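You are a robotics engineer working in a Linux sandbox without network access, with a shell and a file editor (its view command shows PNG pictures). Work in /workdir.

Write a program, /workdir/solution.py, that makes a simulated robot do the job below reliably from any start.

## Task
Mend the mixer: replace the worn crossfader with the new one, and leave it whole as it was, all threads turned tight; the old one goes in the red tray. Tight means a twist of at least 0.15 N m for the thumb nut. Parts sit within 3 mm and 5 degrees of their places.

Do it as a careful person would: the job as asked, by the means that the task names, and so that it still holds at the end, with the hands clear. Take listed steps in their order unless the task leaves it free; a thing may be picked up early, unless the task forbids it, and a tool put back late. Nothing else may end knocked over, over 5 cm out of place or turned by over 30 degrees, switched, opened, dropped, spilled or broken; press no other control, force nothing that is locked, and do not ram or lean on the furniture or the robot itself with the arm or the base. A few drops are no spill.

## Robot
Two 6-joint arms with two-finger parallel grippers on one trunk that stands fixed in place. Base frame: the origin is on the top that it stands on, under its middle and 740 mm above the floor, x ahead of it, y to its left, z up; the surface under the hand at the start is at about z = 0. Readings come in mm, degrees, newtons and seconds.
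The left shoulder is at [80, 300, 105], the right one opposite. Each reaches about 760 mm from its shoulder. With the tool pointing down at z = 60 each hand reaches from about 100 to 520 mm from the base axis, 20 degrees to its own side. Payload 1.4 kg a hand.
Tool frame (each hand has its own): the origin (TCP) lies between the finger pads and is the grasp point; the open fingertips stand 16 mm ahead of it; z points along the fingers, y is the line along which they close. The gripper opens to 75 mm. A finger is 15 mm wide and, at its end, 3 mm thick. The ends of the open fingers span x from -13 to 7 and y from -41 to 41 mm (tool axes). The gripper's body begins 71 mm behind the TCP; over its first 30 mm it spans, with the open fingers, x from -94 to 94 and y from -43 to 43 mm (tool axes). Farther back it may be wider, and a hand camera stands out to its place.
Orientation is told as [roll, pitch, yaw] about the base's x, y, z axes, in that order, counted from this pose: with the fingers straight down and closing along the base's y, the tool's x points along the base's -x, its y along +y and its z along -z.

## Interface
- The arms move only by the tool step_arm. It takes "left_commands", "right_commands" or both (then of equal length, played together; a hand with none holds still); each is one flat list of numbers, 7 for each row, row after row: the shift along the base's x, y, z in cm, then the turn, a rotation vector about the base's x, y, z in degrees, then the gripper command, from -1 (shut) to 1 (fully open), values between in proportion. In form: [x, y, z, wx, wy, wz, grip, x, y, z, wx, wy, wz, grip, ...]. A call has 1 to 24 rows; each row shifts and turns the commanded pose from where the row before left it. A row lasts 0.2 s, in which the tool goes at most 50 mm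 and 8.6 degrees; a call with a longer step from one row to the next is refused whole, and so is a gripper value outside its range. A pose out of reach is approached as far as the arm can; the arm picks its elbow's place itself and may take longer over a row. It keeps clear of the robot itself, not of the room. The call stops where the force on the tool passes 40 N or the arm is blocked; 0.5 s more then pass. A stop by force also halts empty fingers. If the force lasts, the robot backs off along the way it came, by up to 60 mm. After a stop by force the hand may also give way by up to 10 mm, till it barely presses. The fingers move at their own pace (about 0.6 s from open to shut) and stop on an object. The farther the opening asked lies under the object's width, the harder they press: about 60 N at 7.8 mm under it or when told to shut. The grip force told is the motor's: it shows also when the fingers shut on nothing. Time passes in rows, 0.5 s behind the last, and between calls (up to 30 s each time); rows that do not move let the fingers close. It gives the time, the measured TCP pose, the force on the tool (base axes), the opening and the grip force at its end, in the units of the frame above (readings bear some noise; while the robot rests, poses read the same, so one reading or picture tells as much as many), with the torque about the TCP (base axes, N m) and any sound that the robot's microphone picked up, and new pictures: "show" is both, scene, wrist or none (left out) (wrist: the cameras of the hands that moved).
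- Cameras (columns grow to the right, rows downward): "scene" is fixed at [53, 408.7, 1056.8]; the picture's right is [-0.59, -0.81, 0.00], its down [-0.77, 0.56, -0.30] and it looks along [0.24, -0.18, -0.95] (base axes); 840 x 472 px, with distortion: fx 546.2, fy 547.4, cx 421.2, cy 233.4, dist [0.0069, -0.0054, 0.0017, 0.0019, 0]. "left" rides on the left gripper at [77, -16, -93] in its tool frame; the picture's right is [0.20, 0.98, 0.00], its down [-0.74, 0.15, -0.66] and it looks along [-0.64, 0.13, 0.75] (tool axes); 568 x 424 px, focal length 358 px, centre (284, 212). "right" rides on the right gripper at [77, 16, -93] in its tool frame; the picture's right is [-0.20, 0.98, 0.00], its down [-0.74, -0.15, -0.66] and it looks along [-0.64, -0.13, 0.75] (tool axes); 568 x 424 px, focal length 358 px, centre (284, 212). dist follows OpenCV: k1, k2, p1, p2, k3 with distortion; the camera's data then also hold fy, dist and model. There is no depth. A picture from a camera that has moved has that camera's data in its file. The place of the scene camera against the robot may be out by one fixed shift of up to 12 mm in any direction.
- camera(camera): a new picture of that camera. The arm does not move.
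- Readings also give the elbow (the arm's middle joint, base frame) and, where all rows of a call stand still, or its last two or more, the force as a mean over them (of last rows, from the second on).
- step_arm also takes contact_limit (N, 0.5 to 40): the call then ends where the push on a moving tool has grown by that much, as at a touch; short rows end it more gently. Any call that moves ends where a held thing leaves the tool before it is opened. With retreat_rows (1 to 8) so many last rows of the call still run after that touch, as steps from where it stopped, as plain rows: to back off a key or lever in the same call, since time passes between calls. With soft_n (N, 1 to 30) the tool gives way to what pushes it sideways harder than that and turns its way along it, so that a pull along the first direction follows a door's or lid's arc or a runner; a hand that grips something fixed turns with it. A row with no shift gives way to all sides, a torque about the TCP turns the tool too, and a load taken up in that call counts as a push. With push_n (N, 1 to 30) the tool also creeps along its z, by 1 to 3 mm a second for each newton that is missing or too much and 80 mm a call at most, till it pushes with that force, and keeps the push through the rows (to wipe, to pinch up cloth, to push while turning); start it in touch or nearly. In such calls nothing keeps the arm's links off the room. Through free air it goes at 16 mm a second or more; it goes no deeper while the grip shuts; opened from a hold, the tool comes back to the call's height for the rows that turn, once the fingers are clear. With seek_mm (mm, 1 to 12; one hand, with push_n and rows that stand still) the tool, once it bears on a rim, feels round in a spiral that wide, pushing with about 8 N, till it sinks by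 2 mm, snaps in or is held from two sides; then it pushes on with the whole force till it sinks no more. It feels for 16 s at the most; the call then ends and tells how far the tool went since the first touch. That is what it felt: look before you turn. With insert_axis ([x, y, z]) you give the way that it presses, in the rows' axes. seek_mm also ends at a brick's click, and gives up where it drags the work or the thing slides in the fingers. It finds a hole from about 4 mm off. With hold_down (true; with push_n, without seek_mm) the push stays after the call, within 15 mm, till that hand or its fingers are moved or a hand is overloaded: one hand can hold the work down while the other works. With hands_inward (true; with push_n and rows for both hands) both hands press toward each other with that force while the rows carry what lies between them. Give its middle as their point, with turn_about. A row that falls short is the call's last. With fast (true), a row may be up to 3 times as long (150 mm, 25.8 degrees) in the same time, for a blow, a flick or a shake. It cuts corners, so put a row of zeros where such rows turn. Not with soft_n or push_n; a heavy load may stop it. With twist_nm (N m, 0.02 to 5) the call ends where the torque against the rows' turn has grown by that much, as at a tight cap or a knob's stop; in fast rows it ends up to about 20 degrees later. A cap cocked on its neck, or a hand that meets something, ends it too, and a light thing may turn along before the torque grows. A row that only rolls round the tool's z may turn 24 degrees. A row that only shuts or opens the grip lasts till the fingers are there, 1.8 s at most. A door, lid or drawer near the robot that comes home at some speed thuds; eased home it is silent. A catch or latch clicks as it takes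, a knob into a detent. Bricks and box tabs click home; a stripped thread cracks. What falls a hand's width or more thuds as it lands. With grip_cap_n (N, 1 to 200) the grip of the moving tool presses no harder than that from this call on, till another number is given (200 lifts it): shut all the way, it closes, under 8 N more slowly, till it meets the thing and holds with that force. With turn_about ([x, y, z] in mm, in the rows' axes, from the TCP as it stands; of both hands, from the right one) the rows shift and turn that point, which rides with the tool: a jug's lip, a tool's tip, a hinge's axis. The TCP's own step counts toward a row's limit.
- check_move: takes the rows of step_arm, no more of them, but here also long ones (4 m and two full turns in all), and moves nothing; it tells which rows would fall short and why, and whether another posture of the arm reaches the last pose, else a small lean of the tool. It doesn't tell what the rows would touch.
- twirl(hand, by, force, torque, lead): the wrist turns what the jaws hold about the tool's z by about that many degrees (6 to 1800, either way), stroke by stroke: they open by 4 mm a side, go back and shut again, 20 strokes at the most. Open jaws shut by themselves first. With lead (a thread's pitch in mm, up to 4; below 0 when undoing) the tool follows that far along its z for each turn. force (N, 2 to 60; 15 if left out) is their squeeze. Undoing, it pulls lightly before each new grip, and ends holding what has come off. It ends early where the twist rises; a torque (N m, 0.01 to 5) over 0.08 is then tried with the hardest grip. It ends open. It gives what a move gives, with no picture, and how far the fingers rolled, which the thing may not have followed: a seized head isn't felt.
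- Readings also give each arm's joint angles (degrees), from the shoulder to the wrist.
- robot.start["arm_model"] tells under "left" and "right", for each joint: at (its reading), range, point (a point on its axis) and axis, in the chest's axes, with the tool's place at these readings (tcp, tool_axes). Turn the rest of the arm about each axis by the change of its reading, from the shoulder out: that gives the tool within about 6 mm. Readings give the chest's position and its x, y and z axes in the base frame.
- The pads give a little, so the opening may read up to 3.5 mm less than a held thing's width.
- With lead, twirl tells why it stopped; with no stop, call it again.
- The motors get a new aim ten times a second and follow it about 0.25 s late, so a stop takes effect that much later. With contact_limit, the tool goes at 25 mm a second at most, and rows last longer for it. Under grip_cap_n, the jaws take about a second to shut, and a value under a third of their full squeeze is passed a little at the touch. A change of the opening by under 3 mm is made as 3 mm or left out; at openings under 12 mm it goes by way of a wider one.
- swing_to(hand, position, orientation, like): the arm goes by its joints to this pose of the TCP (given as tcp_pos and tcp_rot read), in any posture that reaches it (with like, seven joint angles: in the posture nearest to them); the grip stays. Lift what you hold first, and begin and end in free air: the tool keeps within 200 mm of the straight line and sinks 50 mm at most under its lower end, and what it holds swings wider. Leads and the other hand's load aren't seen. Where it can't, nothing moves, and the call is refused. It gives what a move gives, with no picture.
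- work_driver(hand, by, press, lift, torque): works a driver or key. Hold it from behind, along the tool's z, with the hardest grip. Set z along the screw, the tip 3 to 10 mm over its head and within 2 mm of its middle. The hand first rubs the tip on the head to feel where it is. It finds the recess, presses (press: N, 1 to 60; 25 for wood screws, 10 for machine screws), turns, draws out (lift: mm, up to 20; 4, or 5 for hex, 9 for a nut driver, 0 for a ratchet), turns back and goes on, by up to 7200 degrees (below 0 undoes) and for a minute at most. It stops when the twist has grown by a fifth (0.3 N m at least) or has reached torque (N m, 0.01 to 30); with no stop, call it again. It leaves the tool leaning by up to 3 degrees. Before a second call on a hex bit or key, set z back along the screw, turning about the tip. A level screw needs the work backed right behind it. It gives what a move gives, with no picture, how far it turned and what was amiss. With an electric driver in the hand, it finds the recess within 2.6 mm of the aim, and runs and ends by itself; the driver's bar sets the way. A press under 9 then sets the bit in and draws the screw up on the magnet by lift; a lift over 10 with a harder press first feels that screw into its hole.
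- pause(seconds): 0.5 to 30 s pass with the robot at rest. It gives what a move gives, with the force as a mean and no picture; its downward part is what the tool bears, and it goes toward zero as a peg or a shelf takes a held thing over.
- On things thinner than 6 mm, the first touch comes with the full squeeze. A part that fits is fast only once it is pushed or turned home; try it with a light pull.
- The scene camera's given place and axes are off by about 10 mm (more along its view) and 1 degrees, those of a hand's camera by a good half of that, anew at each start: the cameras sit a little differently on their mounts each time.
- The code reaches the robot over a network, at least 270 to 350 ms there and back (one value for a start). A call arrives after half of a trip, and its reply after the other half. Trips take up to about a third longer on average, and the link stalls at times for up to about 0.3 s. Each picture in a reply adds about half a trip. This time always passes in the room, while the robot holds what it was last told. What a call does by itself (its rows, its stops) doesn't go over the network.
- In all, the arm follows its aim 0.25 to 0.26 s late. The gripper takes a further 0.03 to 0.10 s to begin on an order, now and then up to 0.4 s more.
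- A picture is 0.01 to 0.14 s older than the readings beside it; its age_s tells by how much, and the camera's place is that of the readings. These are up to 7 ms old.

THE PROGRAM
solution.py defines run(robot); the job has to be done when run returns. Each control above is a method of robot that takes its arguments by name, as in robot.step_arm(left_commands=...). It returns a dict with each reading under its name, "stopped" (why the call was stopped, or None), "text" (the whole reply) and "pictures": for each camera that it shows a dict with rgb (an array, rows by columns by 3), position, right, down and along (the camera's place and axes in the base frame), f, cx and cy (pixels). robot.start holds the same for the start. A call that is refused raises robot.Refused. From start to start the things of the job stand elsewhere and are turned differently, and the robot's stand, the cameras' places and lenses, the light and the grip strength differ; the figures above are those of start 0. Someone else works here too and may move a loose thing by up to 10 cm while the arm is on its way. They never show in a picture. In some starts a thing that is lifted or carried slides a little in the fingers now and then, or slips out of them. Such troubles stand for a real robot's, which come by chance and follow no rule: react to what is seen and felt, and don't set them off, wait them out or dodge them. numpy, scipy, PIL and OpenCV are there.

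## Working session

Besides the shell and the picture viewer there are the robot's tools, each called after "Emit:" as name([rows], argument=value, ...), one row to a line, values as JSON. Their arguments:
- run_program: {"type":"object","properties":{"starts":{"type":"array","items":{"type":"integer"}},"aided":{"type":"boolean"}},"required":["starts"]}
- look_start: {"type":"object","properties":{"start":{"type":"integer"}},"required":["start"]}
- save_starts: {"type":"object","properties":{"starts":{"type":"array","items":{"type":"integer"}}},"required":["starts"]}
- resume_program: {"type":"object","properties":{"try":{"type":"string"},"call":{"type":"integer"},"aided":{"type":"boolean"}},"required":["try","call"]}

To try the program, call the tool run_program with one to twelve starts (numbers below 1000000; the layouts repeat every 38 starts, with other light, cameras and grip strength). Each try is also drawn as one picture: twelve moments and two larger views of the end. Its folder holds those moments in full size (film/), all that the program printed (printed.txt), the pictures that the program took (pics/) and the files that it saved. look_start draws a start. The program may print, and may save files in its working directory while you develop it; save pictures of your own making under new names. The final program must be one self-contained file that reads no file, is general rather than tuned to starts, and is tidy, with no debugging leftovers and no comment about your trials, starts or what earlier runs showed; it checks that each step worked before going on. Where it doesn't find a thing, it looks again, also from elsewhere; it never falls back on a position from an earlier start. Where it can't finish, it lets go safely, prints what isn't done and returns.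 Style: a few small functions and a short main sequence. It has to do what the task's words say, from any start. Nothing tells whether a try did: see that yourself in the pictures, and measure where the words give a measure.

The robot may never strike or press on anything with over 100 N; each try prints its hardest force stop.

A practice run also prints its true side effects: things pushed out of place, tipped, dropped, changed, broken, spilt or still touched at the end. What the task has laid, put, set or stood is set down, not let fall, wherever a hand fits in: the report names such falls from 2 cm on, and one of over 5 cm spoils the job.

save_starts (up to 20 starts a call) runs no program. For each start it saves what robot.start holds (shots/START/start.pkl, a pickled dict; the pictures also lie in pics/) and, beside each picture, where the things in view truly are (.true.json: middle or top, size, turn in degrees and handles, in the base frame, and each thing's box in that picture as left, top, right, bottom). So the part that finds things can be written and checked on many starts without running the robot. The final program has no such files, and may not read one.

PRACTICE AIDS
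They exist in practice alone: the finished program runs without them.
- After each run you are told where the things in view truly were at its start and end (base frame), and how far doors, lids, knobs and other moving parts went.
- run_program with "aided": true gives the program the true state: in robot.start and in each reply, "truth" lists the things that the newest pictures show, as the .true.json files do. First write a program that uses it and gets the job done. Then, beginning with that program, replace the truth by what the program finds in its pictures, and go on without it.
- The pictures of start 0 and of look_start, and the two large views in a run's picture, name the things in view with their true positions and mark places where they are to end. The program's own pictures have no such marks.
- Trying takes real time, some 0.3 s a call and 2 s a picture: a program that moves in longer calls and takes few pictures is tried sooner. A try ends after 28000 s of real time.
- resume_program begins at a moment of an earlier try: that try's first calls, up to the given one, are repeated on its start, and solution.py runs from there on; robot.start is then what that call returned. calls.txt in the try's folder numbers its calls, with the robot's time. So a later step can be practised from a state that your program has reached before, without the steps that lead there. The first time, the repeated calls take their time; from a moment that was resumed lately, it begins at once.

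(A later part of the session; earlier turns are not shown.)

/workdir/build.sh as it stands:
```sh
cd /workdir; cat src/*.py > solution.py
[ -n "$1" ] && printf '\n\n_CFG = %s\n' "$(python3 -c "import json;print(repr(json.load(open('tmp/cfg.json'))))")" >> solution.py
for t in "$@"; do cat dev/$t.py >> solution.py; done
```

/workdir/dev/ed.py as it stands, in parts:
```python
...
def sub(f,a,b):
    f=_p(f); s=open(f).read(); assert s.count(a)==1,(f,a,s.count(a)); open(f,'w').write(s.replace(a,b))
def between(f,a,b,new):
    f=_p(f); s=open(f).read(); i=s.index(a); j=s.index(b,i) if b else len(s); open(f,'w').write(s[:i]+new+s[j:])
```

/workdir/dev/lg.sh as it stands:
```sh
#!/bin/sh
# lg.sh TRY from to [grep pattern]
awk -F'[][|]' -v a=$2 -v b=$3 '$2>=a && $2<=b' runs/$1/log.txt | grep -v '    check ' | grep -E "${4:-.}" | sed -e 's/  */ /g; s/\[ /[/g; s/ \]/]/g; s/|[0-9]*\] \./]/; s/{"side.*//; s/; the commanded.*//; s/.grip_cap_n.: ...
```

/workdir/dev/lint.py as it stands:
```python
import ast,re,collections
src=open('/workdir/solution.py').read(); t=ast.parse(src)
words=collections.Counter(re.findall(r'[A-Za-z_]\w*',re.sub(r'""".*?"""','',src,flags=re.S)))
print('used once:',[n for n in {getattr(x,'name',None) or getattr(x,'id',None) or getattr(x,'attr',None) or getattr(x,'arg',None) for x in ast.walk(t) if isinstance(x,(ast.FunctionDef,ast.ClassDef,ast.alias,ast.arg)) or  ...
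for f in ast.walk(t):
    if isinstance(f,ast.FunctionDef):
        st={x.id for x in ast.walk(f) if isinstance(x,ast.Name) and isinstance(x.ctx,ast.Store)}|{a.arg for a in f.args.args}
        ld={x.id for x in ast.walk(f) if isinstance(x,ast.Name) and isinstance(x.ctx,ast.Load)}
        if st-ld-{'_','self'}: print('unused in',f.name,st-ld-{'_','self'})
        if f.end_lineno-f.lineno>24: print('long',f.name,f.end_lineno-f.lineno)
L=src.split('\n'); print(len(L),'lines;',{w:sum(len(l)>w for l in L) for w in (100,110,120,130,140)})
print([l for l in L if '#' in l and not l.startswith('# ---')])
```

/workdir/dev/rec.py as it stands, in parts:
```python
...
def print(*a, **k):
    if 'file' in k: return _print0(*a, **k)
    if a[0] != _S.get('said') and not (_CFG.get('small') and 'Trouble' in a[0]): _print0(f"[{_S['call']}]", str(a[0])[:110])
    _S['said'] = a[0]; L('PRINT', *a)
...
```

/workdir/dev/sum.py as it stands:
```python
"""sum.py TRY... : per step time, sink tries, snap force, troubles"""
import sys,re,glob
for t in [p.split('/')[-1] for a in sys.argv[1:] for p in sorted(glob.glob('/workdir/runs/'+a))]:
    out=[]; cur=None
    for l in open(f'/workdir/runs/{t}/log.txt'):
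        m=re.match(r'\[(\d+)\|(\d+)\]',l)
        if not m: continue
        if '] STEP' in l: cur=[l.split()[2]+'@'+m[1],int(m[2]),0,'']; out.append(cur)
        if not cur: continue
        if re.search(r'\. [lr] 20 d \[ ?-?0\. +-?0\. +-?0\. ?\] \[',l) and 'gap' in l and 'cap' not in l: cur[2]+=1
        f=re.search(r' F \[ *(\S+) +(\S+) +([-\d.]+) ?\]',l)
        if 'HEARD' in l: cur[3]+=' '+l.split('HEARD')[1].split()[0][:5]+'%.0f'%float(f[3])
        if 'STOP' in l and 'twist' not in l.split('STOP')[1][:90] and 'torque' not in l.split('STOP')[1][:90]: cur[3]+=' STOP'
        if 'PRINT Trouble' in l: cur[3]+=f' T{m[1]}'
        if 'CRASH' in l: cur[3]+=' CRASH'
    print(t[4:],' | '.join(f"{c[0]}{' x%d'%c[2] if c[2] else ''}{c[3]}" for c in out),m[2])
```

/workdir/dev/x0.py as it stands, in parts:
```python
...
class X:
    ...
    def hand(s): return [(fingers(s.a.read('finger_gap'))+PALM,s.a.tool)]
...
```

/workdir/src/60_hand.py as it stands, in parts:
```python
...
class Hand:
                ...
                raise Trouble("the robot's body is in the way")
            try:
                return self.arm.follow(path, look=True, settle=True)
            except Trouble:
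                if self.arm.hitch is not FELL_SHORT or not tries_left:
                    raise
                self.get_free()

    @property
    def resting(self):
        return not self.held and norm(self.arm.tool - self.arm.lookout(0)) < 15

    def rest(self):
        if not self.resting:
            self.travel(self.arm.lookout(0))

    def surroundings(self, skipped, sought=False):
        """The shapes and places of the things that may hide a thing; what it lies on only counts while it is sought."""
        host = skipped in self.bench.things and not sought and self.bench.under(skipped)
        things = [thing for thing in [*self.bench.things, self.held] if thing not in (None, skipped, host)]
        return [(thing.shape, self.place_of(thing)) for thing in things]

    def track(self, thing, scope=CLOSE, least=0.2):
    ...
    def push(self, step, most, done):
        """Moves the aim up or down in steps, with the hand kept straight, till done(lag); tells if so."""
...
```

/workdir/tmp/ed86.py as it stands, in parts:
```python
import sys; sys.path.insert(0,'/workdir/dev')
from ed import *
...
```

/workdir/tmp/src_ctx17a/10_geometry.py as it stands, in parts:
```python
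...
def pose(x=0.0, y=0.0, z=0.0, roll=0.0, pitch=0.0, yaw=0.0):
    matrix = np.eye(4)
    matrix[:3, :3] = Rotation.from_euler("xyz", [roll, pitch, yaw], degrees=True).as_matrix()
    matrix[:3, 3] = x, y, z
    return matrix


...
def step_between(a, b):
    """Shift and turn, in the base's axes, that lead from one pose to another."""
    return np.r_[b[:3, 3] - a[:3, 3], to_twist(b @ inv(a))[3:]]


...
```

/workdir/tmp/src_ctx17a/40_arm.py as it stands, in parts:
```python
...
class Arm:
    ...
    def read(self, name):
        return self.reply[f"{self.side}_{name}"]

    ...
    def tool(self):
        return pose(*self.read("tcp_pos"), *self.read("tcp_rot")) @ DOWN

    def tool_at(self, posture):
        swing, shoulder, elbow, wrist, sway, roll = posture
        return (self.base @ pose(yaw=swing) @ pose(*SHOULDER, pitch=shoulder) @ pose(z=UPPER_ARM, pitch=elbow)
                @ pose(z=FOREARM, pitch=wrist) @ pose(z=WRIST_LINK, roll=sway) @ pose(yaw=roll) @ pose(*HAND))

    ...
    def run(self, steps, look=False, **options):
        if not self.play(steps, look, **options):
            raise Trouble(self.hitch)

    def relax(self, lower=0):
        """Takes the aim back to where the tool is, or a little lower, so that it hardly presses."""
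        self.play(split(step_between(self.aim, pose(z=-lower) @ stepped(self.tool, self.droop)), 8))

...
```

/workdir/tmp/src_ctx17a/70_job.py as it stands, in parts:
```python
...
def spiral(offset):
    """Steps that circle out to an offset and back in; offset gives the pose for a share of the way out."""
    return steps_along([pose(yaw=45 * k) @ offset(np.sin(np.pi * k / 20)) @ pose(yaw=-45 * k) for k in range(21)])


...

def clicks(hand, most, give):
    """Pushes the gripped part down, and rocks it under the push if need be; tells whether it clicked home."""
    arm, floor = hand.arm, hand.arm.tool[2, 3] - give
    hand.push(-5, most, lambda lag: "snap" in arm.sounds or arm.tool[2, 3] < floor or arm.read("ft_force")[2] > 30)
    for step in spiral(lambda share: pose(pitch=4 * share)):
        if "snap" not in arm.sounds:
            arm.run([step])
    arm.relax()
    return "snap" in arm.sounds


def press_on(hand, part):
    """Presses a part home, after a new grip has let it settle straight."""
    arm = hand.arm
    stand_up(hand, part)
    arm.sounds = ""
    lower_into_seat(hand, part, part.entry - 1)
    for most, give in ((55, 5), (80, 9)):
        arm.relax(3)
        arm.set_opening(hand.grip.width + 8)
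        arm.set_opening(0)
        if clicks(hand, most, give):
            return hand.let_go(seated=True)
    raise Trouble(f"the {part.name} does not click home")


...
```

```bash
cd /workdir; W=170 sh dev/lg.sh 046_start206 618 640 | cut -c1-150; echo; grep -h "^\[86[0-9]|" runs/049_start375/log.txt | tr -s ' ' | cut -c1-200; W=170 sh dev/lg.sh 052_start411 1000 1021 | cut -c1-150; python3 dev/sum.py 046_start206; python3 dev/sum.py 049_start375; grep -n "sounds" src/*
```

```text
[618] l 1 d [0. 0. -5.] [0.2 0.3 -0.1] -> [359. 48.6 80.4] [0.2 -13.5 -35.6] gap 23.6 F [0.2 -0.4 10.6] Tz 0.0 
[619] l 1 d [0. 0. -5.] [0.4 0.5 0.1] -> [358.7 48.5 80.] [0.1 -13.5 -35.5] gap 23.6 F [-2. 2.2 10.6] Tz 0.01 
[620] l 1 d [0. 0. -5.] [0.3 0.4 0.1] -> [359.1 48.9 79.7] [0.1 -13.2 -35.4] gap 23.6 F [-2.9 1.9 13.6] Tz 0.0 
[621] l 1 d [0. 0. -5.] [0.3 0.2 0.1] -> [358.9 48.7 79.6] [0.1 -13.2 -35.4] gap 23.6 F [-2. 1.6 14.2] Tz -0.01 
[622] l 1 d [0. 0. -5.] [0.2 0.2 0.] -> [359. 48.6 79.2] [0.2 -13.2 -35.5] gap 23.6 F [-3.8 2. 15.9] Tz -0.02 
[623] l 1 d [0. 0. -5.] [0.2 0.3 0.1] -> [359.1 48.6 78.9] [0.1 -13.1 -35.4] gap 23.6 F [-2.1 2.3 18.] Tz 0.03 
[624] l 1 d [0. 0. -5.] [0.2 0.2 0.] -> [359.3 48.8 78.4] [0.1 -13. -35.4] gap 23.6 F [-3.3 3.7 21.] Tz 0.02 
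[625] l 1 d [0. 0. -5.] [0.2 0. 0.] -> [359.1 48.4 78.2] [0.1 -13. -35.5] gap 23.6 F [-2.6 2.6 22.9] Tz 0.02 
[626] l 1 d [0. 0. -5.] [0.1 0.1 0.1] -> [359. 48.4 77.9] [0.1 -13. -35.3] gap 23.6 F [-2.2 2.7 24.5] Tz -0.02 
[627] l 1 d [0. 0. -5.] [0.2 0.1 -0.1] -> [359.3 48.9 76.9] [0.3 -13.2 -35.4] gap 23.6 F [-2.5 1.2 27.4] Tz 0.07 HEARD snap 
[628] l 8 d [-0.1 0.4 61.7] [-2.9 -3.6 -0.3] -> [359.3 49. 81.4] [0.4 -13.8 -35.4] gap 23.6 F [1.1 -1.7 3.3] Tz 0.03 HEARD pop 
[629] l 1 d [0. 0. 0.] [0. 0. 0.] -> [359.1 48.8 81.3] [0.4 -13.8 -35.4] gap 41.4 F [0.5 -0.6 0.9] Tz 0.02 
[630] l 6 d [0.5 -0.4 50.] [0. 0. 0.] -> [359.4 48.9 126.2] [0.5 -13.7 -35.4] gap 41.4 F [-1. 1.1 -1.5] Tz -0.01 PIC 
[630|1876] STEP 13 press_on right cap 
[634|1876] plan right cap w23.4 lean10 to [323.4 -10.8 63.4] roll 88->-14
[636] l 24 d [-115.8 151.5 7.1] [4.4 4.2 -85.2] -> [243.6 198.2 136.4] [0.1 -10.1 -120.7] gap 41.4 F [2.1 -1.1 0.7] Tz 0.0 
[637] l 12 d [0.3 -0.3 -50.8] [0. 0. 0.] -> [243.7 198.7 83.] [-0.5 -10.3 -120.8] gap 41.4 F [0.4 -0.9 -0.2] Tz 0.02 PIC 
[637|1888] find right cap 1 (array([242.5, 200.3, 1.]), 150, np.float64(1.0))
[637|1888] locate right cap at [242.5 200.3 1.] up [-0. 0. 1.] hd 150 truth []
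[638] l 13 d [0.3 4. -43.3] [-0. -0.5 0.6] -> [244.3 203.1 40.4] [0.3 -9.9 -120.3] gap 41.4 F [0.1 0. 0.2] Tz -0.02 
[639] l 1 d [0. 0. -5.] [0. 0. 0.] -> [244.8 202.5 36.1] [0.5 -9.9 -120.4] gap 41.4 F [0.4 0.4 0.7] Tz -0.02 
[640] l 1 d [0. 0. -5.] [0.1 0.1 0.] -> [244.9 203.3 31.5] [0.5 -9.9 -120.2] gap 41.4 F [0. -0.5 1.] Tz 0.03 

[860|2325] . l 6 d [-0.9 0.2 47.5] [-2.9 -1.6 1. ] -> [312.6 194.4 80.2] [-1.2 10.8 32.4] gap 23.6 F [2.4 1. 2.9] Tz -0.03 HEARD snap 
[862|2327] . l 4 d [ 0.4 0. 30. ] [0. 0. 0.] -> [314.4 195.9 85.4] [ 0.8 10.6 32.5] gap 23.6 F [ -4.4 -1.6 -17.9] Tz 0.01 
[863|2327] check left hand would fall short: row 7, 8, 9, 10, 11, 12, 13, 14, 15, 16, 17, 18, 19, 20, 21, 22 (row 7: joint 4 at its end (1 is at the shoulder); short b
[864|2327] check left hand would fall short: row 7, 8, 9, 10, 11, 12, 13, 14, 15, 16, 17, 18, 19, 20, 21, 22 (row 7: joint 4 at its end (1 is at the shoulder); short b
[864|2327] plan red cap w23.4 lean10 to [ 280. -100. 0.] roll -44->95
[865|2327] check left hand would fall short: row 7, 8, 9, 10, 11, 12, 13, 14, 15, 16, 17, 18, 19, 20, 21, 22, 23 (row 7: joint 4 at its end (1 is at the shoulder); sho
[866|2336] . l 24 d [ 8.7 -186.9 41.5] [ -0.6 -15.3 -147.9] -> [320.4 10.3 148.1] [ 3.4 3.1 -115.2] gap 23.6 F [-1.8 1.4 -0.1] Tz 0.01 HEARD pop 
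[867|2341] . l 20 d [ -46.7 -107.7 -55.4] [ 6. -3.9 -48.8] -> [274.3 -99.6 90.4] [ 0.8 8.6 -164.9] gap 23.6 F [ 0.1 0.3 -0.9] Tz 0.03 PIC 
[867|2341] inspect red cap q=0.71 moved [-1.2 -0.3 -0.1 -0. 0. -0. ]
[868|2345] . l 14 d [ 4.2 -1.1 -51.4] [ 1.2 -1.2 0.1] -> [ 277.7 -101.3 40.6] [ 0.1 10.1 -165.1] gap 23.6 F [1.2 0.1 0.8] Tz -0.03 
[869|2346] . l 1 d [ 0. 0. -5.] [0. 0. 0.] -> [ 278.9 -101.4 38.3] [ 0.4 10.2 -165. ] gap 23.6 F [-0.3 -0.3 0.9] Tz 0.0 
[1000] l 1 d [0. 0. -5.] [0.3 0.5 -0.1] -> [252.5 124.7 81.9] [3.2 -1.4 -96.7] gap 13.6 F [-1.9 -1. 17.6] Tz 0.05 
[1001] l 1 d [0. 0. -5.] [0.2 0.5 -0.1] -> [252.5 124.6 81.5] [3.2 -1.3 -96.9] gap 13.6 F [-3.4 -1.9 21.8] Tz -0.03 
[1002] l 1 d [0. 0. -5.] [0. 0.6 0.1] -> [252.7 124.5 80.9] [3. -1.2 -96.9] gap 13.6 F [-4.1 -0.6 23.7] Tz 0.02 
[1003] l 1 d [0. 0. -5.] [0. 0.4 0.] -> [252.5 124.7 79.2] [2.7 -1. -96.9] gap 13.6 F [-4.4 -0.9 26.6] Tz 0.04 
[1004] l 1 d [0. 0. -5.] [-0.2 0.2 0.1] -> [251.6 126.1 77.1] [2.4 -0.7 -96.8] gap 13.6 F [-4.2 -1.1 28.1] Tz -0.01 
[1005] l 1 d [0. 0. 0.] [-0.5 0.4 0.] -> [251.8 126.4 77.] [1.9 -1.6 -96.6] gap 13.6 F [-4.4 -2. 29.6] Tz 0.02 
[1006] l 1 d [0. 0. 0.] [-0.7 -0.4 0.] -> [251.8 126.6 77.1] [2.1 -2.4 -96.4] gap 13.6 F [-4.8 -1.9 28.3] Tz 0.04 
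[1007] l 1 d [0. 0. 0.] [-0.1 -1.3 0.] -> [251.5 126.6 77.3] [3.3 -2.8 -96.6] gap 13.6 F [-3.9 -1.6 28.8] Tz -0.01 
[1008] l 1 d [0. 0. 0.] [1.3 -1.1 0.] -> [251.2 126.3 77.3] [4.4 -1.5 -96.6] gap 13.6 F [-4. -0.5 28.4] Tz -0.05 
[1009] l 1 d [0. 0. 0.] [2. 0.4 0.1] -> [251.6 125.1 77.9] [4. 0.1 -96.6] gap 13.6 F [-5.1 -1.3 28.5] Tz -0.03 
[1010] l 1 d [0. 0. 0.] [1.2 2. 0.] -> [251.9 124.8 77.5] [2.3 1.6 -96.7] gap 13.6 F [-4.7 -1.7 27.3] Tz 0.02 
[1011] l 1 d [0. 0. 0.] [-0.7 2.5 0.1] -> [252.6 124.9 77.7] [0.3 0.8 -96.7] gap 13.6 F [-4.9 -1.8 27.2] Tz 0.02 
[1012] l 1 d [0. 0. 0.] [-2.5 1.3 0.1] -> [252.4 126.2 78.3] [-1.2 -1.6 -96.4] gap 13.6 F [-2.7 -3.5 28.7] Tz 0.06 
[1013] l 1 d [0. 0. 0.] [-2.8 -1. 0.1] -> [252.3 126.7 76.9] [0. -3.8 -96.5] gap 13.6 F [-3.1 -0.8 28.4] Tz 0.03 
[1014] l 1 d [0. 0. 0.] [-1.2 -2.8 0.1] -> [251.9 127. 77.2] [2.5 -5.4 -96.2] gap 13.6 F [-4.2 0.9 30.] Tz 0.01 
[1015] l 1 d [0. 0. 0.] [1.2 -2.8 0.1] -> [250.7 127.1 76.3] [4.6 -4.1 -96.6] gap 13.6 F [-1.7 -1.5 29.6] Tz -0.01 HEARD snap, snap 
[1016] l 5 d [-1.7 2.8 38.7] [-1.1 -1.7 0.4] -> [252.1 125.9 82.3] [5.3 -4.7 -97.] gap 13.6 F [-0.1 -1. 2.] Tz 0.09 
[1017] l 1 d [0. 0. 0.] [0. 0. 0.] -> [252. 125.5 82.6] [5.4 -4.7 -97.] gap 31.6 F [0. -0.4 0.1] Tz -0.01 
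[1018] l 6 d [0.8 -1.1 49.9] [0. 0. 0.] -> [251.2 126.3 124.3] [4.4 -3.9 -96.7] gap 31.6 F [-1.2 2.8 -2.3] Tz -0.02 PIC 
[1020] l 24 d [-74.5 174.6 29.2] [-5. 5. 96.2] -> [178.5 300.8 155.6] [-0.1 -3.9 -0.3] gap 31.6 F [-1.1 0.5 -0.5] Tz -0.01 
[1021] l 12 d [2.4 -0. -5.1] [0. 3. 0.] -> [180.1 301. 150.] [-0.1 -0.5 0.2] gap 31.6 F [-0.3 0.3 1.2] Tz -0.04 PIC 
[1021|2404] PRINT The mixer is mended.
[1021|2404] END cpu 251
start206 0@26 | 1@57 pop-0 | 2@89 pop0 | 3@118 pop-0 | 4@145 | 5@208 | 6@271 | 7@302 pop-0 | 8@326 x1 snap11 | 9@357 x1 | 10@393 x1 | 11@480 x1 | 12@568 x1 snap27 pop3 | 13@630 x1 snap18 | 14@674 x1 snap16 2042
start375 0@26 | 1@102 pop-1 | 2@130 pop0 | 3@168 pop0 | 4@198 | 5@261 | 6@324 | 7@354 pop-0 | 8@382 x1 snap26 | 9@420 x1 | 10@451 x1 | 11@540 x1 | 12@628 x1 snap19 | 13@674 x2 T727 snap26 | 14@804 x2 T859 snap3 pop-0 snap27 2450
src/40_arm.py:15:        self.robot, self.side, self.reply, self.opening, self.sounds = robot, side, robot.start, 75, ""
src/40_arm.py:89:            self.sounds += str(self.reply.get("heard"))
src/70_job.py:196:    hand.push(-5, most, lambda lag: "snap" in arm.sounds or arm.tool[2, 3] < floor or arm.read("ft_force")[2] > 30)
src/70_job.py:198:        if "snap" not in arm.sounds:
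src/70_job.py:201:    return "snap" in arm.sounds
src/70_job.py:208:    arm.sounds = ""
```

```bash
cd /workdir; cat > tmp/ed87.py <<'E'
import sys; sys.path.insert(0,'/workdir/dev')
from ed import *
sub('40_arm','''    def tool_at(self, posture):
''','''    @property
    def clicked(self):
        """Whether a part was heard to snap home, and not to pop out again after that."""
        return self.sounds.rfind("snap") > self.sounds.rfind("pop")

    def tool_at(self, posture):
''')
between('70_job','def clicks(hand, most, give):','def press_on','''def clicks(hand, most, give):
    """Pushes the gripped part down, and rocks it under the push if need be; tells whether it is home after that."""
    arm, floor = hand.arm, hand.arm.tool[2, 3] - give
    hand.push(-5, most, lambda lag: arm.clicked or arm.tool[2, 3] < floor or arm.read("ft_force")[2] > 30)
    straight = arm.aim
    for step in spiral(lambda share: pose(pitch=4 * share)):
        if not arm.clicked:
            arm.run([step])
    arm.run([step_between(arm.aim, straight)])
    arm.relax(3)
    return arm.clicked


''')
sub('70_job','''    for most, give in ((55, 5), (80, 9)):
''','''    for most, give in ((55, 5), (80, 9), (80, 9)):
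''')
E
python3 tmp/ed87.py; python3 dev/lint.py; sed -n '/def plan/,/def travel/p' src/60_hand.py; sed -n '/def best/,/def plan/p' src/60_hand.py
```

```text
used once: ['json', 'numpy', 'os', '__getattr__', 'pickle', 'traceback', '__add__']
long render 26
unused in patch {'rest'}
2163 lines; {100: 221, 110: 103, 120: 22, 130: 20, 140: 16}
[]
    def plan(self, thing, site):
        choice = self.choose(thing, site)
        if choice is None:
            raise Trouble(f"there is no way to move the {thing.name}")
        return choice

    def above(self, tool, height):
        """The pose that far over another, or as far over it as the arm reaches."""
        options = [pose(z=lift) @ tool for lift in np.arange(height, 0, -5)]
        return next((option for option in options if self.arm.slack(option) > 2), tool)

    def climb(self, tool, points, height):
        """Two poses that lift the points over a height: straight up, then by the shoulder."""
        top = high = self.above(tool, height - apply(tool, points)[:, 2].min())
        for lift in range(2, 30, 2):
            if apply(high, points)[:, 2].min() < height - 2:
                high = self.arm.tool_at(self.arm.posture(top) - (0, lift, 0, 0, 0, 0))
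        return [top, high]

    def safety(self, path, points, load):
        """How well the points of the hand and its load keep clear on a path; -inf if the load knocks on the robot."""
        arm, bench, swept = self.arm, self.bench, apply(path, points)
        off_arm = norm(apply(inv(arm.base) @ path, load)[..., :2], axis=-1).min(-1) - 60
        off_robot = np.minimum(off_arm, bench.room(apply(path, load), bench.things))
        if off_robot.min() <= min(8, *off_robot[[0, -1]] - 3):
            return -np.inf
        known = 10 + 0.25 * bench.least(bench.open, swept)
        comfort = np.min([bench.comfort(swept), known, off_arm, arm.off_mast(path) - 105], 0)
        return comfort.min() + comfort.mean() + 0.5 * comfort.clip(max=0).sum()

    def ways(self, start, goal, load):
        """Ways between two poses over everything on the bench, the best first.

        They swing round the arm's foot at some radius. A broad load may be rolled, and swung past the ends.
        """
        arm, ways, points = self.arm, [], np.r_[hand_points(self.arm.opening), load]
        rolls, overruns = ((0, 20, -20, 40, -40), (0, 15)) if np.ptp(load, axis=0).max() > 100 else ([0], [0])
        swings = arm.posture([start, goal])[:, 0]
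        for height in (108, 145):
            first, last = self.climb(start, points, height), self.climb(goal, points, height)[::-1]
            for radius, roll, overrun in [(None, 0, 0), *product((120, 145, 175, 230), rolls, overruns)]:
                ends = swings + overrun * np.sign(swings - swings.mean())
                stops = first + [arm.lookout(swing, radius) @ pose(yaw=roll) for swing in ends if radius] + last
                path = np.array([stops[0]] + [step for a, b in zip(stops, stops[1:]) for step in arm.swept(a, b)])
                ways.append((self.safety(path, points, load) - 0.1 * len(path), [*path, goal]))
        return [path for score, path in sorted(ways, key=lambda way: -way[0]) if score > -np.inf]

    def route(self, goal, onward=()):
        """The best way to a pose that the robot's body allows, or None."""
        load = apply(self.in_hand, self.held.points) if self.held else np.zeros((1, 3))
        paths = self.ways(self.arm.tool, goal, load)[:12]
        return next((path for path in paths if self.arm.reaches(path, onward)), None)

    def get_free(self):
        """Takes a joint off its end, and the hand so far off the robot's body that it can rise."""
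        arm = self.arm
        arm.free_joints()
        options, points = [arm.tool], hand_points(arm.opening)
        for across in (30, 60, 90):
            ring = [pose(*shift) @ arm.tool for shift in circle(0, 0, 8, across, 8)]
            options += sorted(ring, key=lambda tool: -self.bench.room(apply(tool, points)))
        free = (tool for tool in options if arm.slack(tool) > 0 and arm.reaches([tool], [self.above(tool, 100)]))
        goal = next(free, options[0])
        if goal is not options[0]:
            arm.follow([goal], pace=8)

    def travel(self, goal):
    def best(self, thing, site):
        """The grip and the place of a site that suit each other best, or None."""
        if thing is self.held:
            ways = [(0, self.grip)]
        else:
            ways = [(self.ease(thing, grip), grip) for grip in site.grips or thing.grips_at(self.place_of(thing))]
        best, limit = (-np.inf, None), 46 + np.max(site.bonus, initial=-99)
        for score, grip in sorted(ways, key=lambda way: -way[0]):
            if score + limit - 0.25 * grip.lean > best[0] + 1 and len(site.places):
                scores = score + self.rate(thing, site, grip)
                best = max(best, (scores.max(), (grip, site.places[scores.argmax()])), key=lambda option: option[0])
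        return best[1]

    def gets_to(self, thing, site, grip):
        """Whether the arm gets to a grip at a site, and a broad thing with it; the grip is barred there if not."""
        tools, load = self.tools(site, grip)[:, 0], apply(inv(grip.pose), thing.points)
        passes = thing is not self.mixer.plate or self.ways(self.place_of(thing) @ grip.pose, tools[0], load)
        if passes and self.route(self.above(tools[0], HOVER), tools):
            return True
        self.barred.append(tools[[0, -1], None])
        return False

    def choose(self, thing, site):
        """The best grip and place that the arm gets to, or None."""
        for _ in range(50):
            choice = self.best(thing, site)
            if choice is None:
                return None
            grip, goal = choice[0], Site(choice[1][None], 0, site.host)
            stops = [goal] if thing is self.held else [self.site_of(thing), goal]
            if all(self.gets_to(thing, stop, grip) for stop in stops):
                return choice
        return None

    def plan(self, thing, site):
```

```bash
cd /workdir; python3 - <<'E'
import glob,re,collections
c=collections.Counter(); ex={}
for f in sorted(glob.glob('/workdir/runs/0[45]*/log.txt')):
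    step=-1
    for l in open(f):
        m=re.search(r'STEP (\d+)',l)
        if m: step=int(m[1])
        m=re.search(r'HEARD (.*)',l)
        if m:
            k=(step,m[1].strip()[:30]); c[k]+=1; ex.setdefault(k,[]).append(f[14:26]+l[:l.index('|')])
for k in sorted(c): print(k,c[k],ex[k][-3:] if c[k]<8 else '')
E
```

```text
(1, 'pop') 83 
(1, 'thud') 8 
(2, 'pop') 79 
(2, 'thud') 14 
(3, 'pop') 76 
(3, 'thud') 10 
(3, 'thud, thud') 1 ['042_start10/[346']
(4, 'thud') 9 
(5, 'thud') 6 ['042_start58/[347', '042_start61/[659', '042_start7/l[654']
(7, 'pop') 63 
(7, 'thud') 2 ['040_start10/[342', '040_start58/[426']
(8, 'pop') 1 ['052_start411[663']
(8, 'snap') 62 
(8, 'thud') 1 ['040_start56/[357']
(12, 'pop') 1 ['046_start206[628']
(12, 'snap') 60 
(13, 'snap') 58 
(14, 'pop') 1 ['049_start375[866']
(14, 'snap') 56 
(14, 'snap, snap') 1 ['052_start411[1015']
(14, 'thud') 1 ['040_start7/l[798']
```

```bash
cd /workdir; sh build.sh; python3 - <<'E'
import ast,re
s=open('/workdir/solution.py').read(); t=ast.parse(s)
print(ast.get_docstring(t)); print(s[s.index('import'):][:520])
print([l.strip() for l in s.splitlines() if '#' in l and '-----' not in l])
print([l.strip() for l in s.splitlines() if re.search(r'\b(open\(|print\(|truth|trial|start [0-9]|debug|TODO|pickle|json|savez|imwrite)',l)])
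E
cat src/10_geometry.py | sed -n '20,200p'; sed -n '1,400p' src/50_things.py | sed -n '1,/^def home_in/p'
```

```text
Replace the crossfader of a scratch mixer with one arm, guided by its hand camera.

Lengths are in mm and angles in degrees. Poses are 4 x 4 matrices in the frame of the arm's
readings. These are only good locally, so every part is measured again right where it is handled.
import Counter, namedtuple
from copy import copy
from dataclasses import dataclass, replace
from functools import cached_property, partial, reduce
from itertools import product

import cv2
import numpy as np
from scipy.linalg import expm, logm
from scipy.spatial.transform import Rotation

inv = np.linalg.inv
norm = np.linalg.norm


class Trouble(Exception):
    """A step did not work out."""


# ---------------------------------------------------------------- poses

def pose(x=0.0, y=0.0, z=0.0, roll=0.0, pitch=0.0
[]
['trials = []', 'trials.append(refine(view, edges, moved, guess, spread, (8, 8, 6, 6, 4, 4, 3) if search else (5, 4, 3)))', 'place = max(trials, key=lambda trial: trial[1])[0]', 'trials = [fit(mean, fingers(75), pose(4 * k, 0, -5 * k), spread, search=30) for k in (-1, 0, 1)]', 'self.mount = inv(max(trials, key=lambda trial: trial[1])[0]) @ self.mount', 'trials, shine = [], 0.75 if thing.small else 0.4', 'trials.append((place @ inv(centre), weight * quality * merit(view, shape, place, others, shine)))', 'return max(trials, key=lambda trial: trial[1])', 'best = max(best, (score * likelihood(view, thing, place), place), key=lambda trial: trial[0])', 'print(f"Trouble: {trouble}.")', 'return print(f"Nothing is done: {trouble}.")', 'print(f"Not done: {\', \'.join(describe(*step) for step in steps)}." if steps else "The mixer is mended.")']

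class Trouble(Exception):
    """A step did not work out."""


# ---------------------------------------------------------------- poses

def pose(x=0.0, y=0.0, z=0.0, roll=0.0, pitch=0.0, yaw=0.0):
    matrix = np.eye(4)
    matrix[:3, :3] = Rotation.from_euler("xyz", [roll, pitch, yaw], degrees=True).as_matrix()
    matrix[:3, 3] = x, y, z
    return matrix


def to_pose(twist):
    """The pose for a shift and a rotation vector."""
    matrix = np.eye(4)
    matrix[:3, :3] = cv2.Rodrigues(np.radians(twist[3:]))[0]
    matrix[:3, 3] = twist[:3]
    return matrix


def to_twist(matrix):
    return np.r_[matrix[:3, 3], Rotation.from_matrix(matrix[:3, :3]).as_rotvec(degrees=True)]


def step_between(a, b):
    """Shift and turn, in the base's axes, that lead from one pose to another."""
    return np.r_[b[:3, 3] - a[:3, 3], to_twist(b @ inv(a))[3:]]


def stepped(a, step):
    b = to_pose(np.r_[0, 0, 0, step[3:]]) @ a
    b[:3, 3] = a[:3, 3] + step[:3]
    return b


def steps_along(path):
    return [step_between(a, b) for a, b in zip(path, path[1:])]


def apply(matrix, points):
    """Points moved by a pose, or by each of a stack of poses."""
    shift = matrix[..., None, :3, 3] if matrix.ndim > 2 else matrix[:3, 3]
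    return np.asarray(points, float) @ np.swapaxes(matrix[..., :3, :3], -1, -2) + shift


def heading(matrix):
    return np.degrees(np.arctan2(matrix[1, 0], matrix[0, 0]))


def angle_between(a, b):
    return np.degrees(np.arccos(np.clip(a @ b, -1, 1)))


DOWN = pose(pitch=180)


# ---------------------------------------------------------------- the things of the job

UPRIGHT = pose()
HALF_TURNS, ANY_TURN = (0, 180), range(0, 360, 15)


@dataclass
class Grip:
    """A pose of the hand on a thing, whose cost grows when it has failed. stroke is how far it turns a nut.

    The fingers come on with some play, and the width that they then find may be off by the leeway.
    """
    pose: np.ndarray
    width: float
    lean: float
    cost: float = 0
    stroke: float = 0
    play: float = 18
    leeway: float = 2.5

    @property
    def opening(self):
        return self.width + self.play


def grips(tips, yaws, width, leans=(0, 10, -10, 20, -20, 30, -30), frame=UPRIGHT, cants=(0,)):
    """Grips with the fingertips at a point, leaning about the line along which they close or canted across it."""
    tool = pose(z=16) @ DOWN
    return [Grip(frame @ pose(*tips, cant, 0, yaw) @ pose(pitch=lean) @ tool, width, abs(lean) + 3 * abs(cant))
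            for yaw in yaws for lean in leans for cant in cants]


def rolled(size, angle, endwise=False):
    """The pose in which a box meets the ground when it is rolled about its length, or else tipped toward its end."""
    turn = pose(pitch=angle) if endwise else pose(roll=-angle)
    return pose(z=np.abs(turn[2, :3]) @ size / 2) @ turn @ pose(z=-size[2] / 2)


def on_end(place):
    return abs(place[2, 0]) > 0.75


def stands(place):
    return place[2, 2] > 0.75


class Thing:
    """Something on the bench. Its frame lies in the middle of its foot.

    turns are those that leave it looking the same, rests the ways it can lie, and from a roll of short
    it drops upright. seat is its place in the mixer, and entry the height over the seat at which it
    hangs just clear. body is its look in the fingers' shadow and closeup its look on the mat, in views
    of these tones, which have weights. slip tells how far it may be off in a grip, along and about the tool's axes.
    A part is lost from when it has fallen, is missed or can't be taken, till it is held again.
    """
    shape = body = closeup = tint = seat = place = None
    grips = side_grips = rescue_grips = ()
    turns, rests, tones, lost = HALF_TURNS, [UPRIGHT], dict(plain=1), False
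    short, entry, sag, raised, least_score = 18, 0, 0, 0, 0.6
    slip = (2, 0.1, 0.5, 0.05, 1, 0.05)

    def __init__(self, name, size, **traits):
        self.name, self.size = name, np.array(size, float)
        vars(self).update(traits)

    @property
    def small(self):
        """Whether the thing is too small for one picture to tell its distance well."""
        return self.size.max() < 40

    @property
    def level(self):
        return apply(self.place, self.points)[:, 2].min()

    @property
    def middle(self):
        return apply(self.place, (0, 0, self.size[2] / 2))

    @property
    def rest(self):
        """The way of lying that is nearest to the thing's pose."""
        return max(self.rests, key=lambda rest: rest[2, :3] @ self.place[2, :3])

    @property
    def likely_rests(self):
        """Only a fall puts a part on its end."""
        return [rest for rest in self.rests if not on_end(rest) or self.lost or rest is self.rest]

    @property
    def askew(self):
        return angle_between(self.rest[2, :3], self.place[2, :3]) > 11

    @property
    def levelled(self):
        """The thing's place on the mat, without the errors in its tilt and height."""
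        return pose(*self.middle[:2], yaw=heading(self.place @ inv(self.rest))) @ self.rest

    def grips_at(self, place):
        return self.grips if stands(place) else self.side_grips

    def patch(self, rest):
        """The middle and the extent of what shows in the thing's tint when it rests that way."""
        return apply(rest, (0, 0, self.size[2] / 2)), np.abs(rest[:3, :3]) @ self.size

    @property
    def points(self):
        xs, ys = (np.linspace(-length / 2, length / 2, int(length / 30) + 2) for length in self.size[:2])
        return np.array([(x, y, z) for x in xs for y in ys for z in (0, self.size[2])])

    def distance(self, points):
        return outside(points, self.place, self.size)


def outside(points, place, size):
    """How far points lie outside a box that stands at a place."""
    beyond = np.abs(apply(inv(place @ pose(z=size[2] / 2)), points)) - np.divide(size, 2)
    return norm(np.maximum(beyond, 0), axis=-1) + np.minimum(beyond.max(-1), 0)


def small_part(name, size, shape, **traits):
    """A part that is rolled back upright in steps. Out of a tight place it is fetched from any side."""
    rests = [rolled(size, roll) for roll in (0, 90, 180)] + [rolled(size, 90, endwise=True)] * (size[0] > size[1])
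    ways, rescues, corners = [], [], np.concatenate([face[0] for face in shape.faces])
    for rest in rests[1:]:
        ways += grips((0, 0, 5), HALF_TURNS if on_end(rest) else (90, 270), 0, (0, 18, -18, 36), inv(rest))
    for rest in rests:
        rescues += grips((0, 0, 8), ANY_TURN, 0, (0, 20, -20), inv(rest), (0, 18, -18))
    ways, rescues = ([replace(grip, width=np.ptp(corners @ grip.pose[:3, 1]), play=play, leeway=15) for grip in group]
                     for group, play in ((ways, 18), (rescues, 10)))
    return Thing(name, size, shape=shape, rests=rests, side_grips=ways, rescue_grips=rescues, **traits)


def cap(name, colour, seat):
    """Held by its ends, a cap can tilt in a leaning hand, so such grips cost more."""
    ways = grips((0, 0, 5), (0, 180), 13.5)
    ways += [replace(grip, cost=0.5 * grip.lean) for grip in grips((0, 0, 5), (90, 270), 23.4)]
    body, stripe = block(0, 0, 0.3, 17.8, 23.4, 13.4, colour), face(oblong(0, 0, 18.1, 21.5, 2.5), WHITE)
    return small_part(name, (24, 14, 18), shape=body + stripe, body=body, tint=colour,
                      tones=dict(plain=1, lifted=1, hues=0.7), grips=ways, seat=seat, entry=14)


def nut(name, seat):
    ways = [replace(grip, stroke=stroke, cost=cost)
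            for stroke, cost in ((135, 0), (75, 25)) for grip in grips((0, 0, 6), ANY_TURN, 23.4)]
    return small_part(name, (24, 24, 16), shape=nut_shape(), closeup=loose_nut_shape(), tint=BLACK,
                      tones=dict(lifted=1, hues=0.8), grips=ways, seat=seat, entry=19, turns=ANY_TURN)


def crossfader(name, colour, tint):
    """Upright it is gripped across its width, on its side by its lever or across its height."""
    size = (84, 20, 22)
    rests = [UPRIGHT, rolled(size, 90)]
    lying = inv(rests[1])
    ways = grips((0, 19.5, 7.5), [90], 7.8, [30], lying)
    for x, yaw in ((17, 0), (-17, 180)):
        ways += grips((x, 0, 5), [yaw], 21.4, frame=lying)
        ways += grips((x, 0, 10), [yaw], 23.5, range(-24, 25, 8), lying, (14, -14, 19, -19, 24, -24))
    return Thing(name, size, shape=fader_shape(colour), tint=tint, tones=dict(plain=1, hues=1), rests=rests, short=16,
                 grips=grips((0, 0, 9), HALF_TURNS, 19.1), side_grips=ways, seat=pose(0, -107, 35), entry=16,
                 slip=(2, 0.1, 2, 0.05, 2, 0.05))


def red_tray():
    return Thing("red tray", (150, 110, 25), shape=tray_shape(), tint=RED)


class Mixer(Thing):
    """The case with the parts that sit on it."""

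    def __init__(self):
        super().__init__("mixer", (220, 300, 81), tint=SILVER, turns=[0], least_score=0.25, case=case_shape())
        ribs = [replace(grip, cost=grip.lean ** 2 / 90)
                for x in (-94.3, 94.3) for grip in grips((x, 9, 6), (90, 270), 11.6)]
        self.plate = Thing("face plate", (218, 147, 20), shape=plate_shape(), tint=SILVER, grips=ribs, turns=[0],
                           seat=pose(0, -75, 58), entry=23, sag=10, least_score=0.25, slip=(2, 0.5, 2, 1.5, 4, 1))
        self.caps = [cap("left cap", BLACK, pose(-36, -38, 63)), cap("right cap", BLACK, pose(36, -38, 63)),
                     cap("red cap", RED, pose(0, -107, 63, yaw=90))]
        self.nuts = [nut("left nut", pose(-85, -122, 61)), nut("right nut", pose(85, -122, 61))]
        self.fader = crossfader("worn crossfader", BEIGE, SILVER)
        self.parts = [self.fader, self.plate, *self.nuts, *self.caps]

    @property
    def shape(self):
        shown = self.parts[1:] if self.plate in self.parts else self.parts
        return self.case + total(part.shape.at(pose(z=part.raised) @ part.seat) for part in shown)

    def patch(self, rest):
        return self.plate.patch(self.plate.seat @ pose(z=-7))

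    def distance(self, points):
        boxes = ((0, (220, 300, 61)), (-75, (200, 125, 81)), (82, (120, 110, 76)))
        return np.min([outside(points, self.place @ pose(y=y), size) for y, size in boxes], 0)

    def off_fittings(self, points):
        """How near points in the mixer's frame come to the ribs, knobs, levers, studs and parts on its top."""
        boxes = [(part.seat, part.size if part in self.parts else (7, 7, 14)) for part in self.caps + self.nuts]
        for side in (-1, 1):
            boxes += [(pose(side * 94.3, -47.4, 61), (11, 64, 17)), (pose(side * 52, 82, 60), (15, 108, 16))]
        return min(outside(points, place, size).min() for place, size in boxes)


# ---------------------------------------------------------------- finding things

def merit(view, shape, place, others, shine):
    """How well a shape's pixels have the right tints, each tint counting for itself; less where few of them show.

    shine tells how much it counts where a black face looks light.
    """
    colours, _, owner = render(view, [(shape.shaded(place, 0), place), *view.hand, *others])
    colours, (red, blue, green, light, dark) = colours[owner == 0], view.tints[:, owner == 0]
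    wanted = np.r_[tints_of(colours) & colours.any(1), [~colours.any(1)]]
    right = [red, blue, green, np.maximum(light, 0.6 * dark), np.maximum(dark, shine * light), ~green]
    counts = wanted.sum(1)
    shares = (wanted * right).sum(1) / np.sqrt(counts + 20)
    return shares.sum() / (counts / np.sqrt(counts + 20) + 0.1).sum() * min(len(colours) / 3000, 1) ** 0.15


def blankness(view, thing, place):
    """1 where a thing's plain faces look plain; less where a stripe, slot or hole shows on them."""
    colours, _, owner = render(view, [((thing.closeup or thing.shape).shaded(place), place), *view.hand])
    flat = (owner == 0) & (relief(colours[..., 1] + 300.0 * owner, 7) == 0)
    return max(1 - 3 * (relief(view.lifted.rgb.mean(-1), 3)[flat] > 25).sum() / (flat.sum() + 50), 0.5)


def isolation(view, thing, place, others):
    """1 where only a small part explains a patch of its tint, and all around it looks as it should."""
    _, nearness, owner = render(view, [(thing.shape, place), *view.hand])
    own, votes, no_mat = owner == 0, view.votes(thing.tint, others, beside=False), view.votes(MAT, others) < 0
    new = (votes > 0) & (render(view, others)[1] < 1.1 * nearness)
    ring = (relief(own.astype(np.uint8), 15) > relief(own.astype(np.uint8), 5)) & ~own & (votes != 0)
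    alike = (norm(view.lifted.rgb - np.median(view.lifted.rgb[own], 0), axis=-1) < 30) & ~view.tints[TINTS.index(MAT)]
    shaded = view.deep_shadow & (view.deep_shadow[own].mean() < 0.5)
    odd = alike | (no_mat & ~shaded)
    return min(new[own].mean() / 0.6, 1) * max(1 - 2.5 * (odd[ring].sum() + 10) / (ring.sum() + 10), 0)


def flips(thing, rest):
    """The turns that change the look of a thing that rests this way, but not the patch it covers."""
    return [0] if 180 in thing.turns and abs(rest[2, 2]) > 0.9 else HALF_TURNS


def sightings(view, votes, thing, middle, radius):
    """The poses at which a patch of the thing's size gets the most votes, with their scores."""
    for rest in thing.likely_rests:
        centre, extent = thing.patch(rest)
        cell = max(extent[:2].min() / 20, radius / 200)
        inner = (extent[:2] / cell / 2).round().astype(int) * 2 + 1
        outer = inner + 2 * (inner.min() // 4 + 1)
        peaks = []
        for yaw in range(0, 180, 6):
            corner = pose(*middle[:2], middle[2] + centre[2], yaw=yaw) @ pose(-radius, -radius)
            grid = view.overhead(votes, corner, cell, int(2 * radius / cell))
            inside, around = (cv2.boxFilter(grid, -1, box.tolist(), normalize=False, borderType=cv2.BORDER_CONSTANT)
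                              for box in (inner, outer))
            scores = inside / inner.prod() - 0.5 * (around - inside) / (outer.prod() - inner.prod())
            for _ in range(3):
                _, score, _, spot = cv2.minMaxLoc(scores)
                peaks.append((score, corner @ pose(*np.multiply(spot, cell))))
                cv2.circle(scores, spot, int(inner.max()), -1, -1)
        kept = []
        for score, place in sorted(peaks, key=lambda peak: -peak[0]):
            known = [norm((place - k)[:2, 3]) < 0.6 * extent.max() and abs(place[0, :2] @ k[0, :2]) > 0.7 for k in kept]
            if score > thing.least_score and len(kept) < 4 and not any(known):
                kept.append(place)
                yield from ((score, place @ pose(yaw=flip) @ pose(*-centre) @ rest) for flip in flips(thing, rest))


def measure(view, thing, guess, doubt, others, search, centre=UPRIGHT):
    """The pose of a thing near a guess, and how sure it is (0 to 1).

    doubt tells how far the guess may be off at a centre on the thing: across, up, in tilt and in turn.
    A picture hardly tells the roll of a slim thing, so that is kept.
    """
    guess, shape = guess @ centre, (thing.closeup or thing.shape).at(inv(centre))
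    (across, up, tilt, turn), upright = doubt, np.abs(guess[2, :3])
    tilt = np.where([np.delete(thing.size, k).max() < 40 for k in range(3)], 0.1, tilt)
    spread = np.r_[across + (up - across) * upright, tilt + (turn - tilt) * upright]
    trials, shine = [], 0.75 if thing.small else 0.4
    for tone, weight in thing.tones.items():
        place, quality = fit(getattr(view, tone), shape, guess, spread, view.hand + others, search)
        trials.append((place @ inv(centre), weight * quality * merit(view, shape, place, others, shine)))
    return max(trials, key=lambda trial: trial[1])


def home_in(view, thing, place, others):
```

```bash
cd /workdir; grep -n "\bfits\b" src/* | cut -c1-110; sed -i -E 's/\btrials\b/results/g; s/\btrial\b/result/g' src/*.py; grep -n "result" src/* | cut -c1-170; python3 dev/lint.py; sh build.sh; python3 -c "
import importlib.util as u
s=u.spec_from_file_location('s','/workdir/solution.py'); m=u.module_from_spec(s); s.loader.exec_module(m); print(m.run)"; cp solution.py tmp/final_a.py; md5sum solution.py; tail -5 solution.py
```

```text
src/30_vision.py:266:    """Least squares on the edges, held toward a guess; gives the pose and the share that
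src/30_vision.py:286:    """The pose of a shape near a guess, and how well it fits (0 to 1).
src/30_vision.py:298:    results = []
src/30_vision.py:301:        results.append(refine(view, edges, moved, guess, spread, (8, 8, 6, 6, 4, 4, 3) if search else (5, 4, 3)))
src/30_vision.py:302:    place = max(results, key=lambda result: result[1])[0]
src/40_arm.py:173:        results = [fit(mean, fingers(75), pose(4 * k, 0, -5 * k), spread, search=30) for k in (-1, 0, 1)]
src/40_arm.py:174:        self.mount = inv(max(results, key=lambda result: result[1])[0]) @ self.mount
src/50_things.py:280:    results, shine = [], 0.75 if thing.small else 0.4
src/50_things.py:283:        results.append((place @ inv(centre), weight * quality * merit(view, shape, place, others, shine)))
src/50_things.py:284:    return max(results, key=lambda result: result[1])
src/50_things.py:343:                best = max(best, (score * likelihood(view, thing, place), place), key=lambda result: result[0])
used once: ['numpy', '__add__']
long render 26
unused in patch {'rest'}
2049 lines; {100: 192, 110: 75, 120: 0, 130: 0, 140: 0}
[]
<function run at 0x7f795b11c5e0>
6a2b869fe6a29b69fb30ef249208a875  solution.py
    while steps and attempt(hand, *steps[0]):
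        steps.pop(0)
    works(hand.rest)
    works(hand.helper.rest)
    print(f"Not done: {', '.join(describe(*step) for step in steps)}." if steps else "The mixer is mended.")
```

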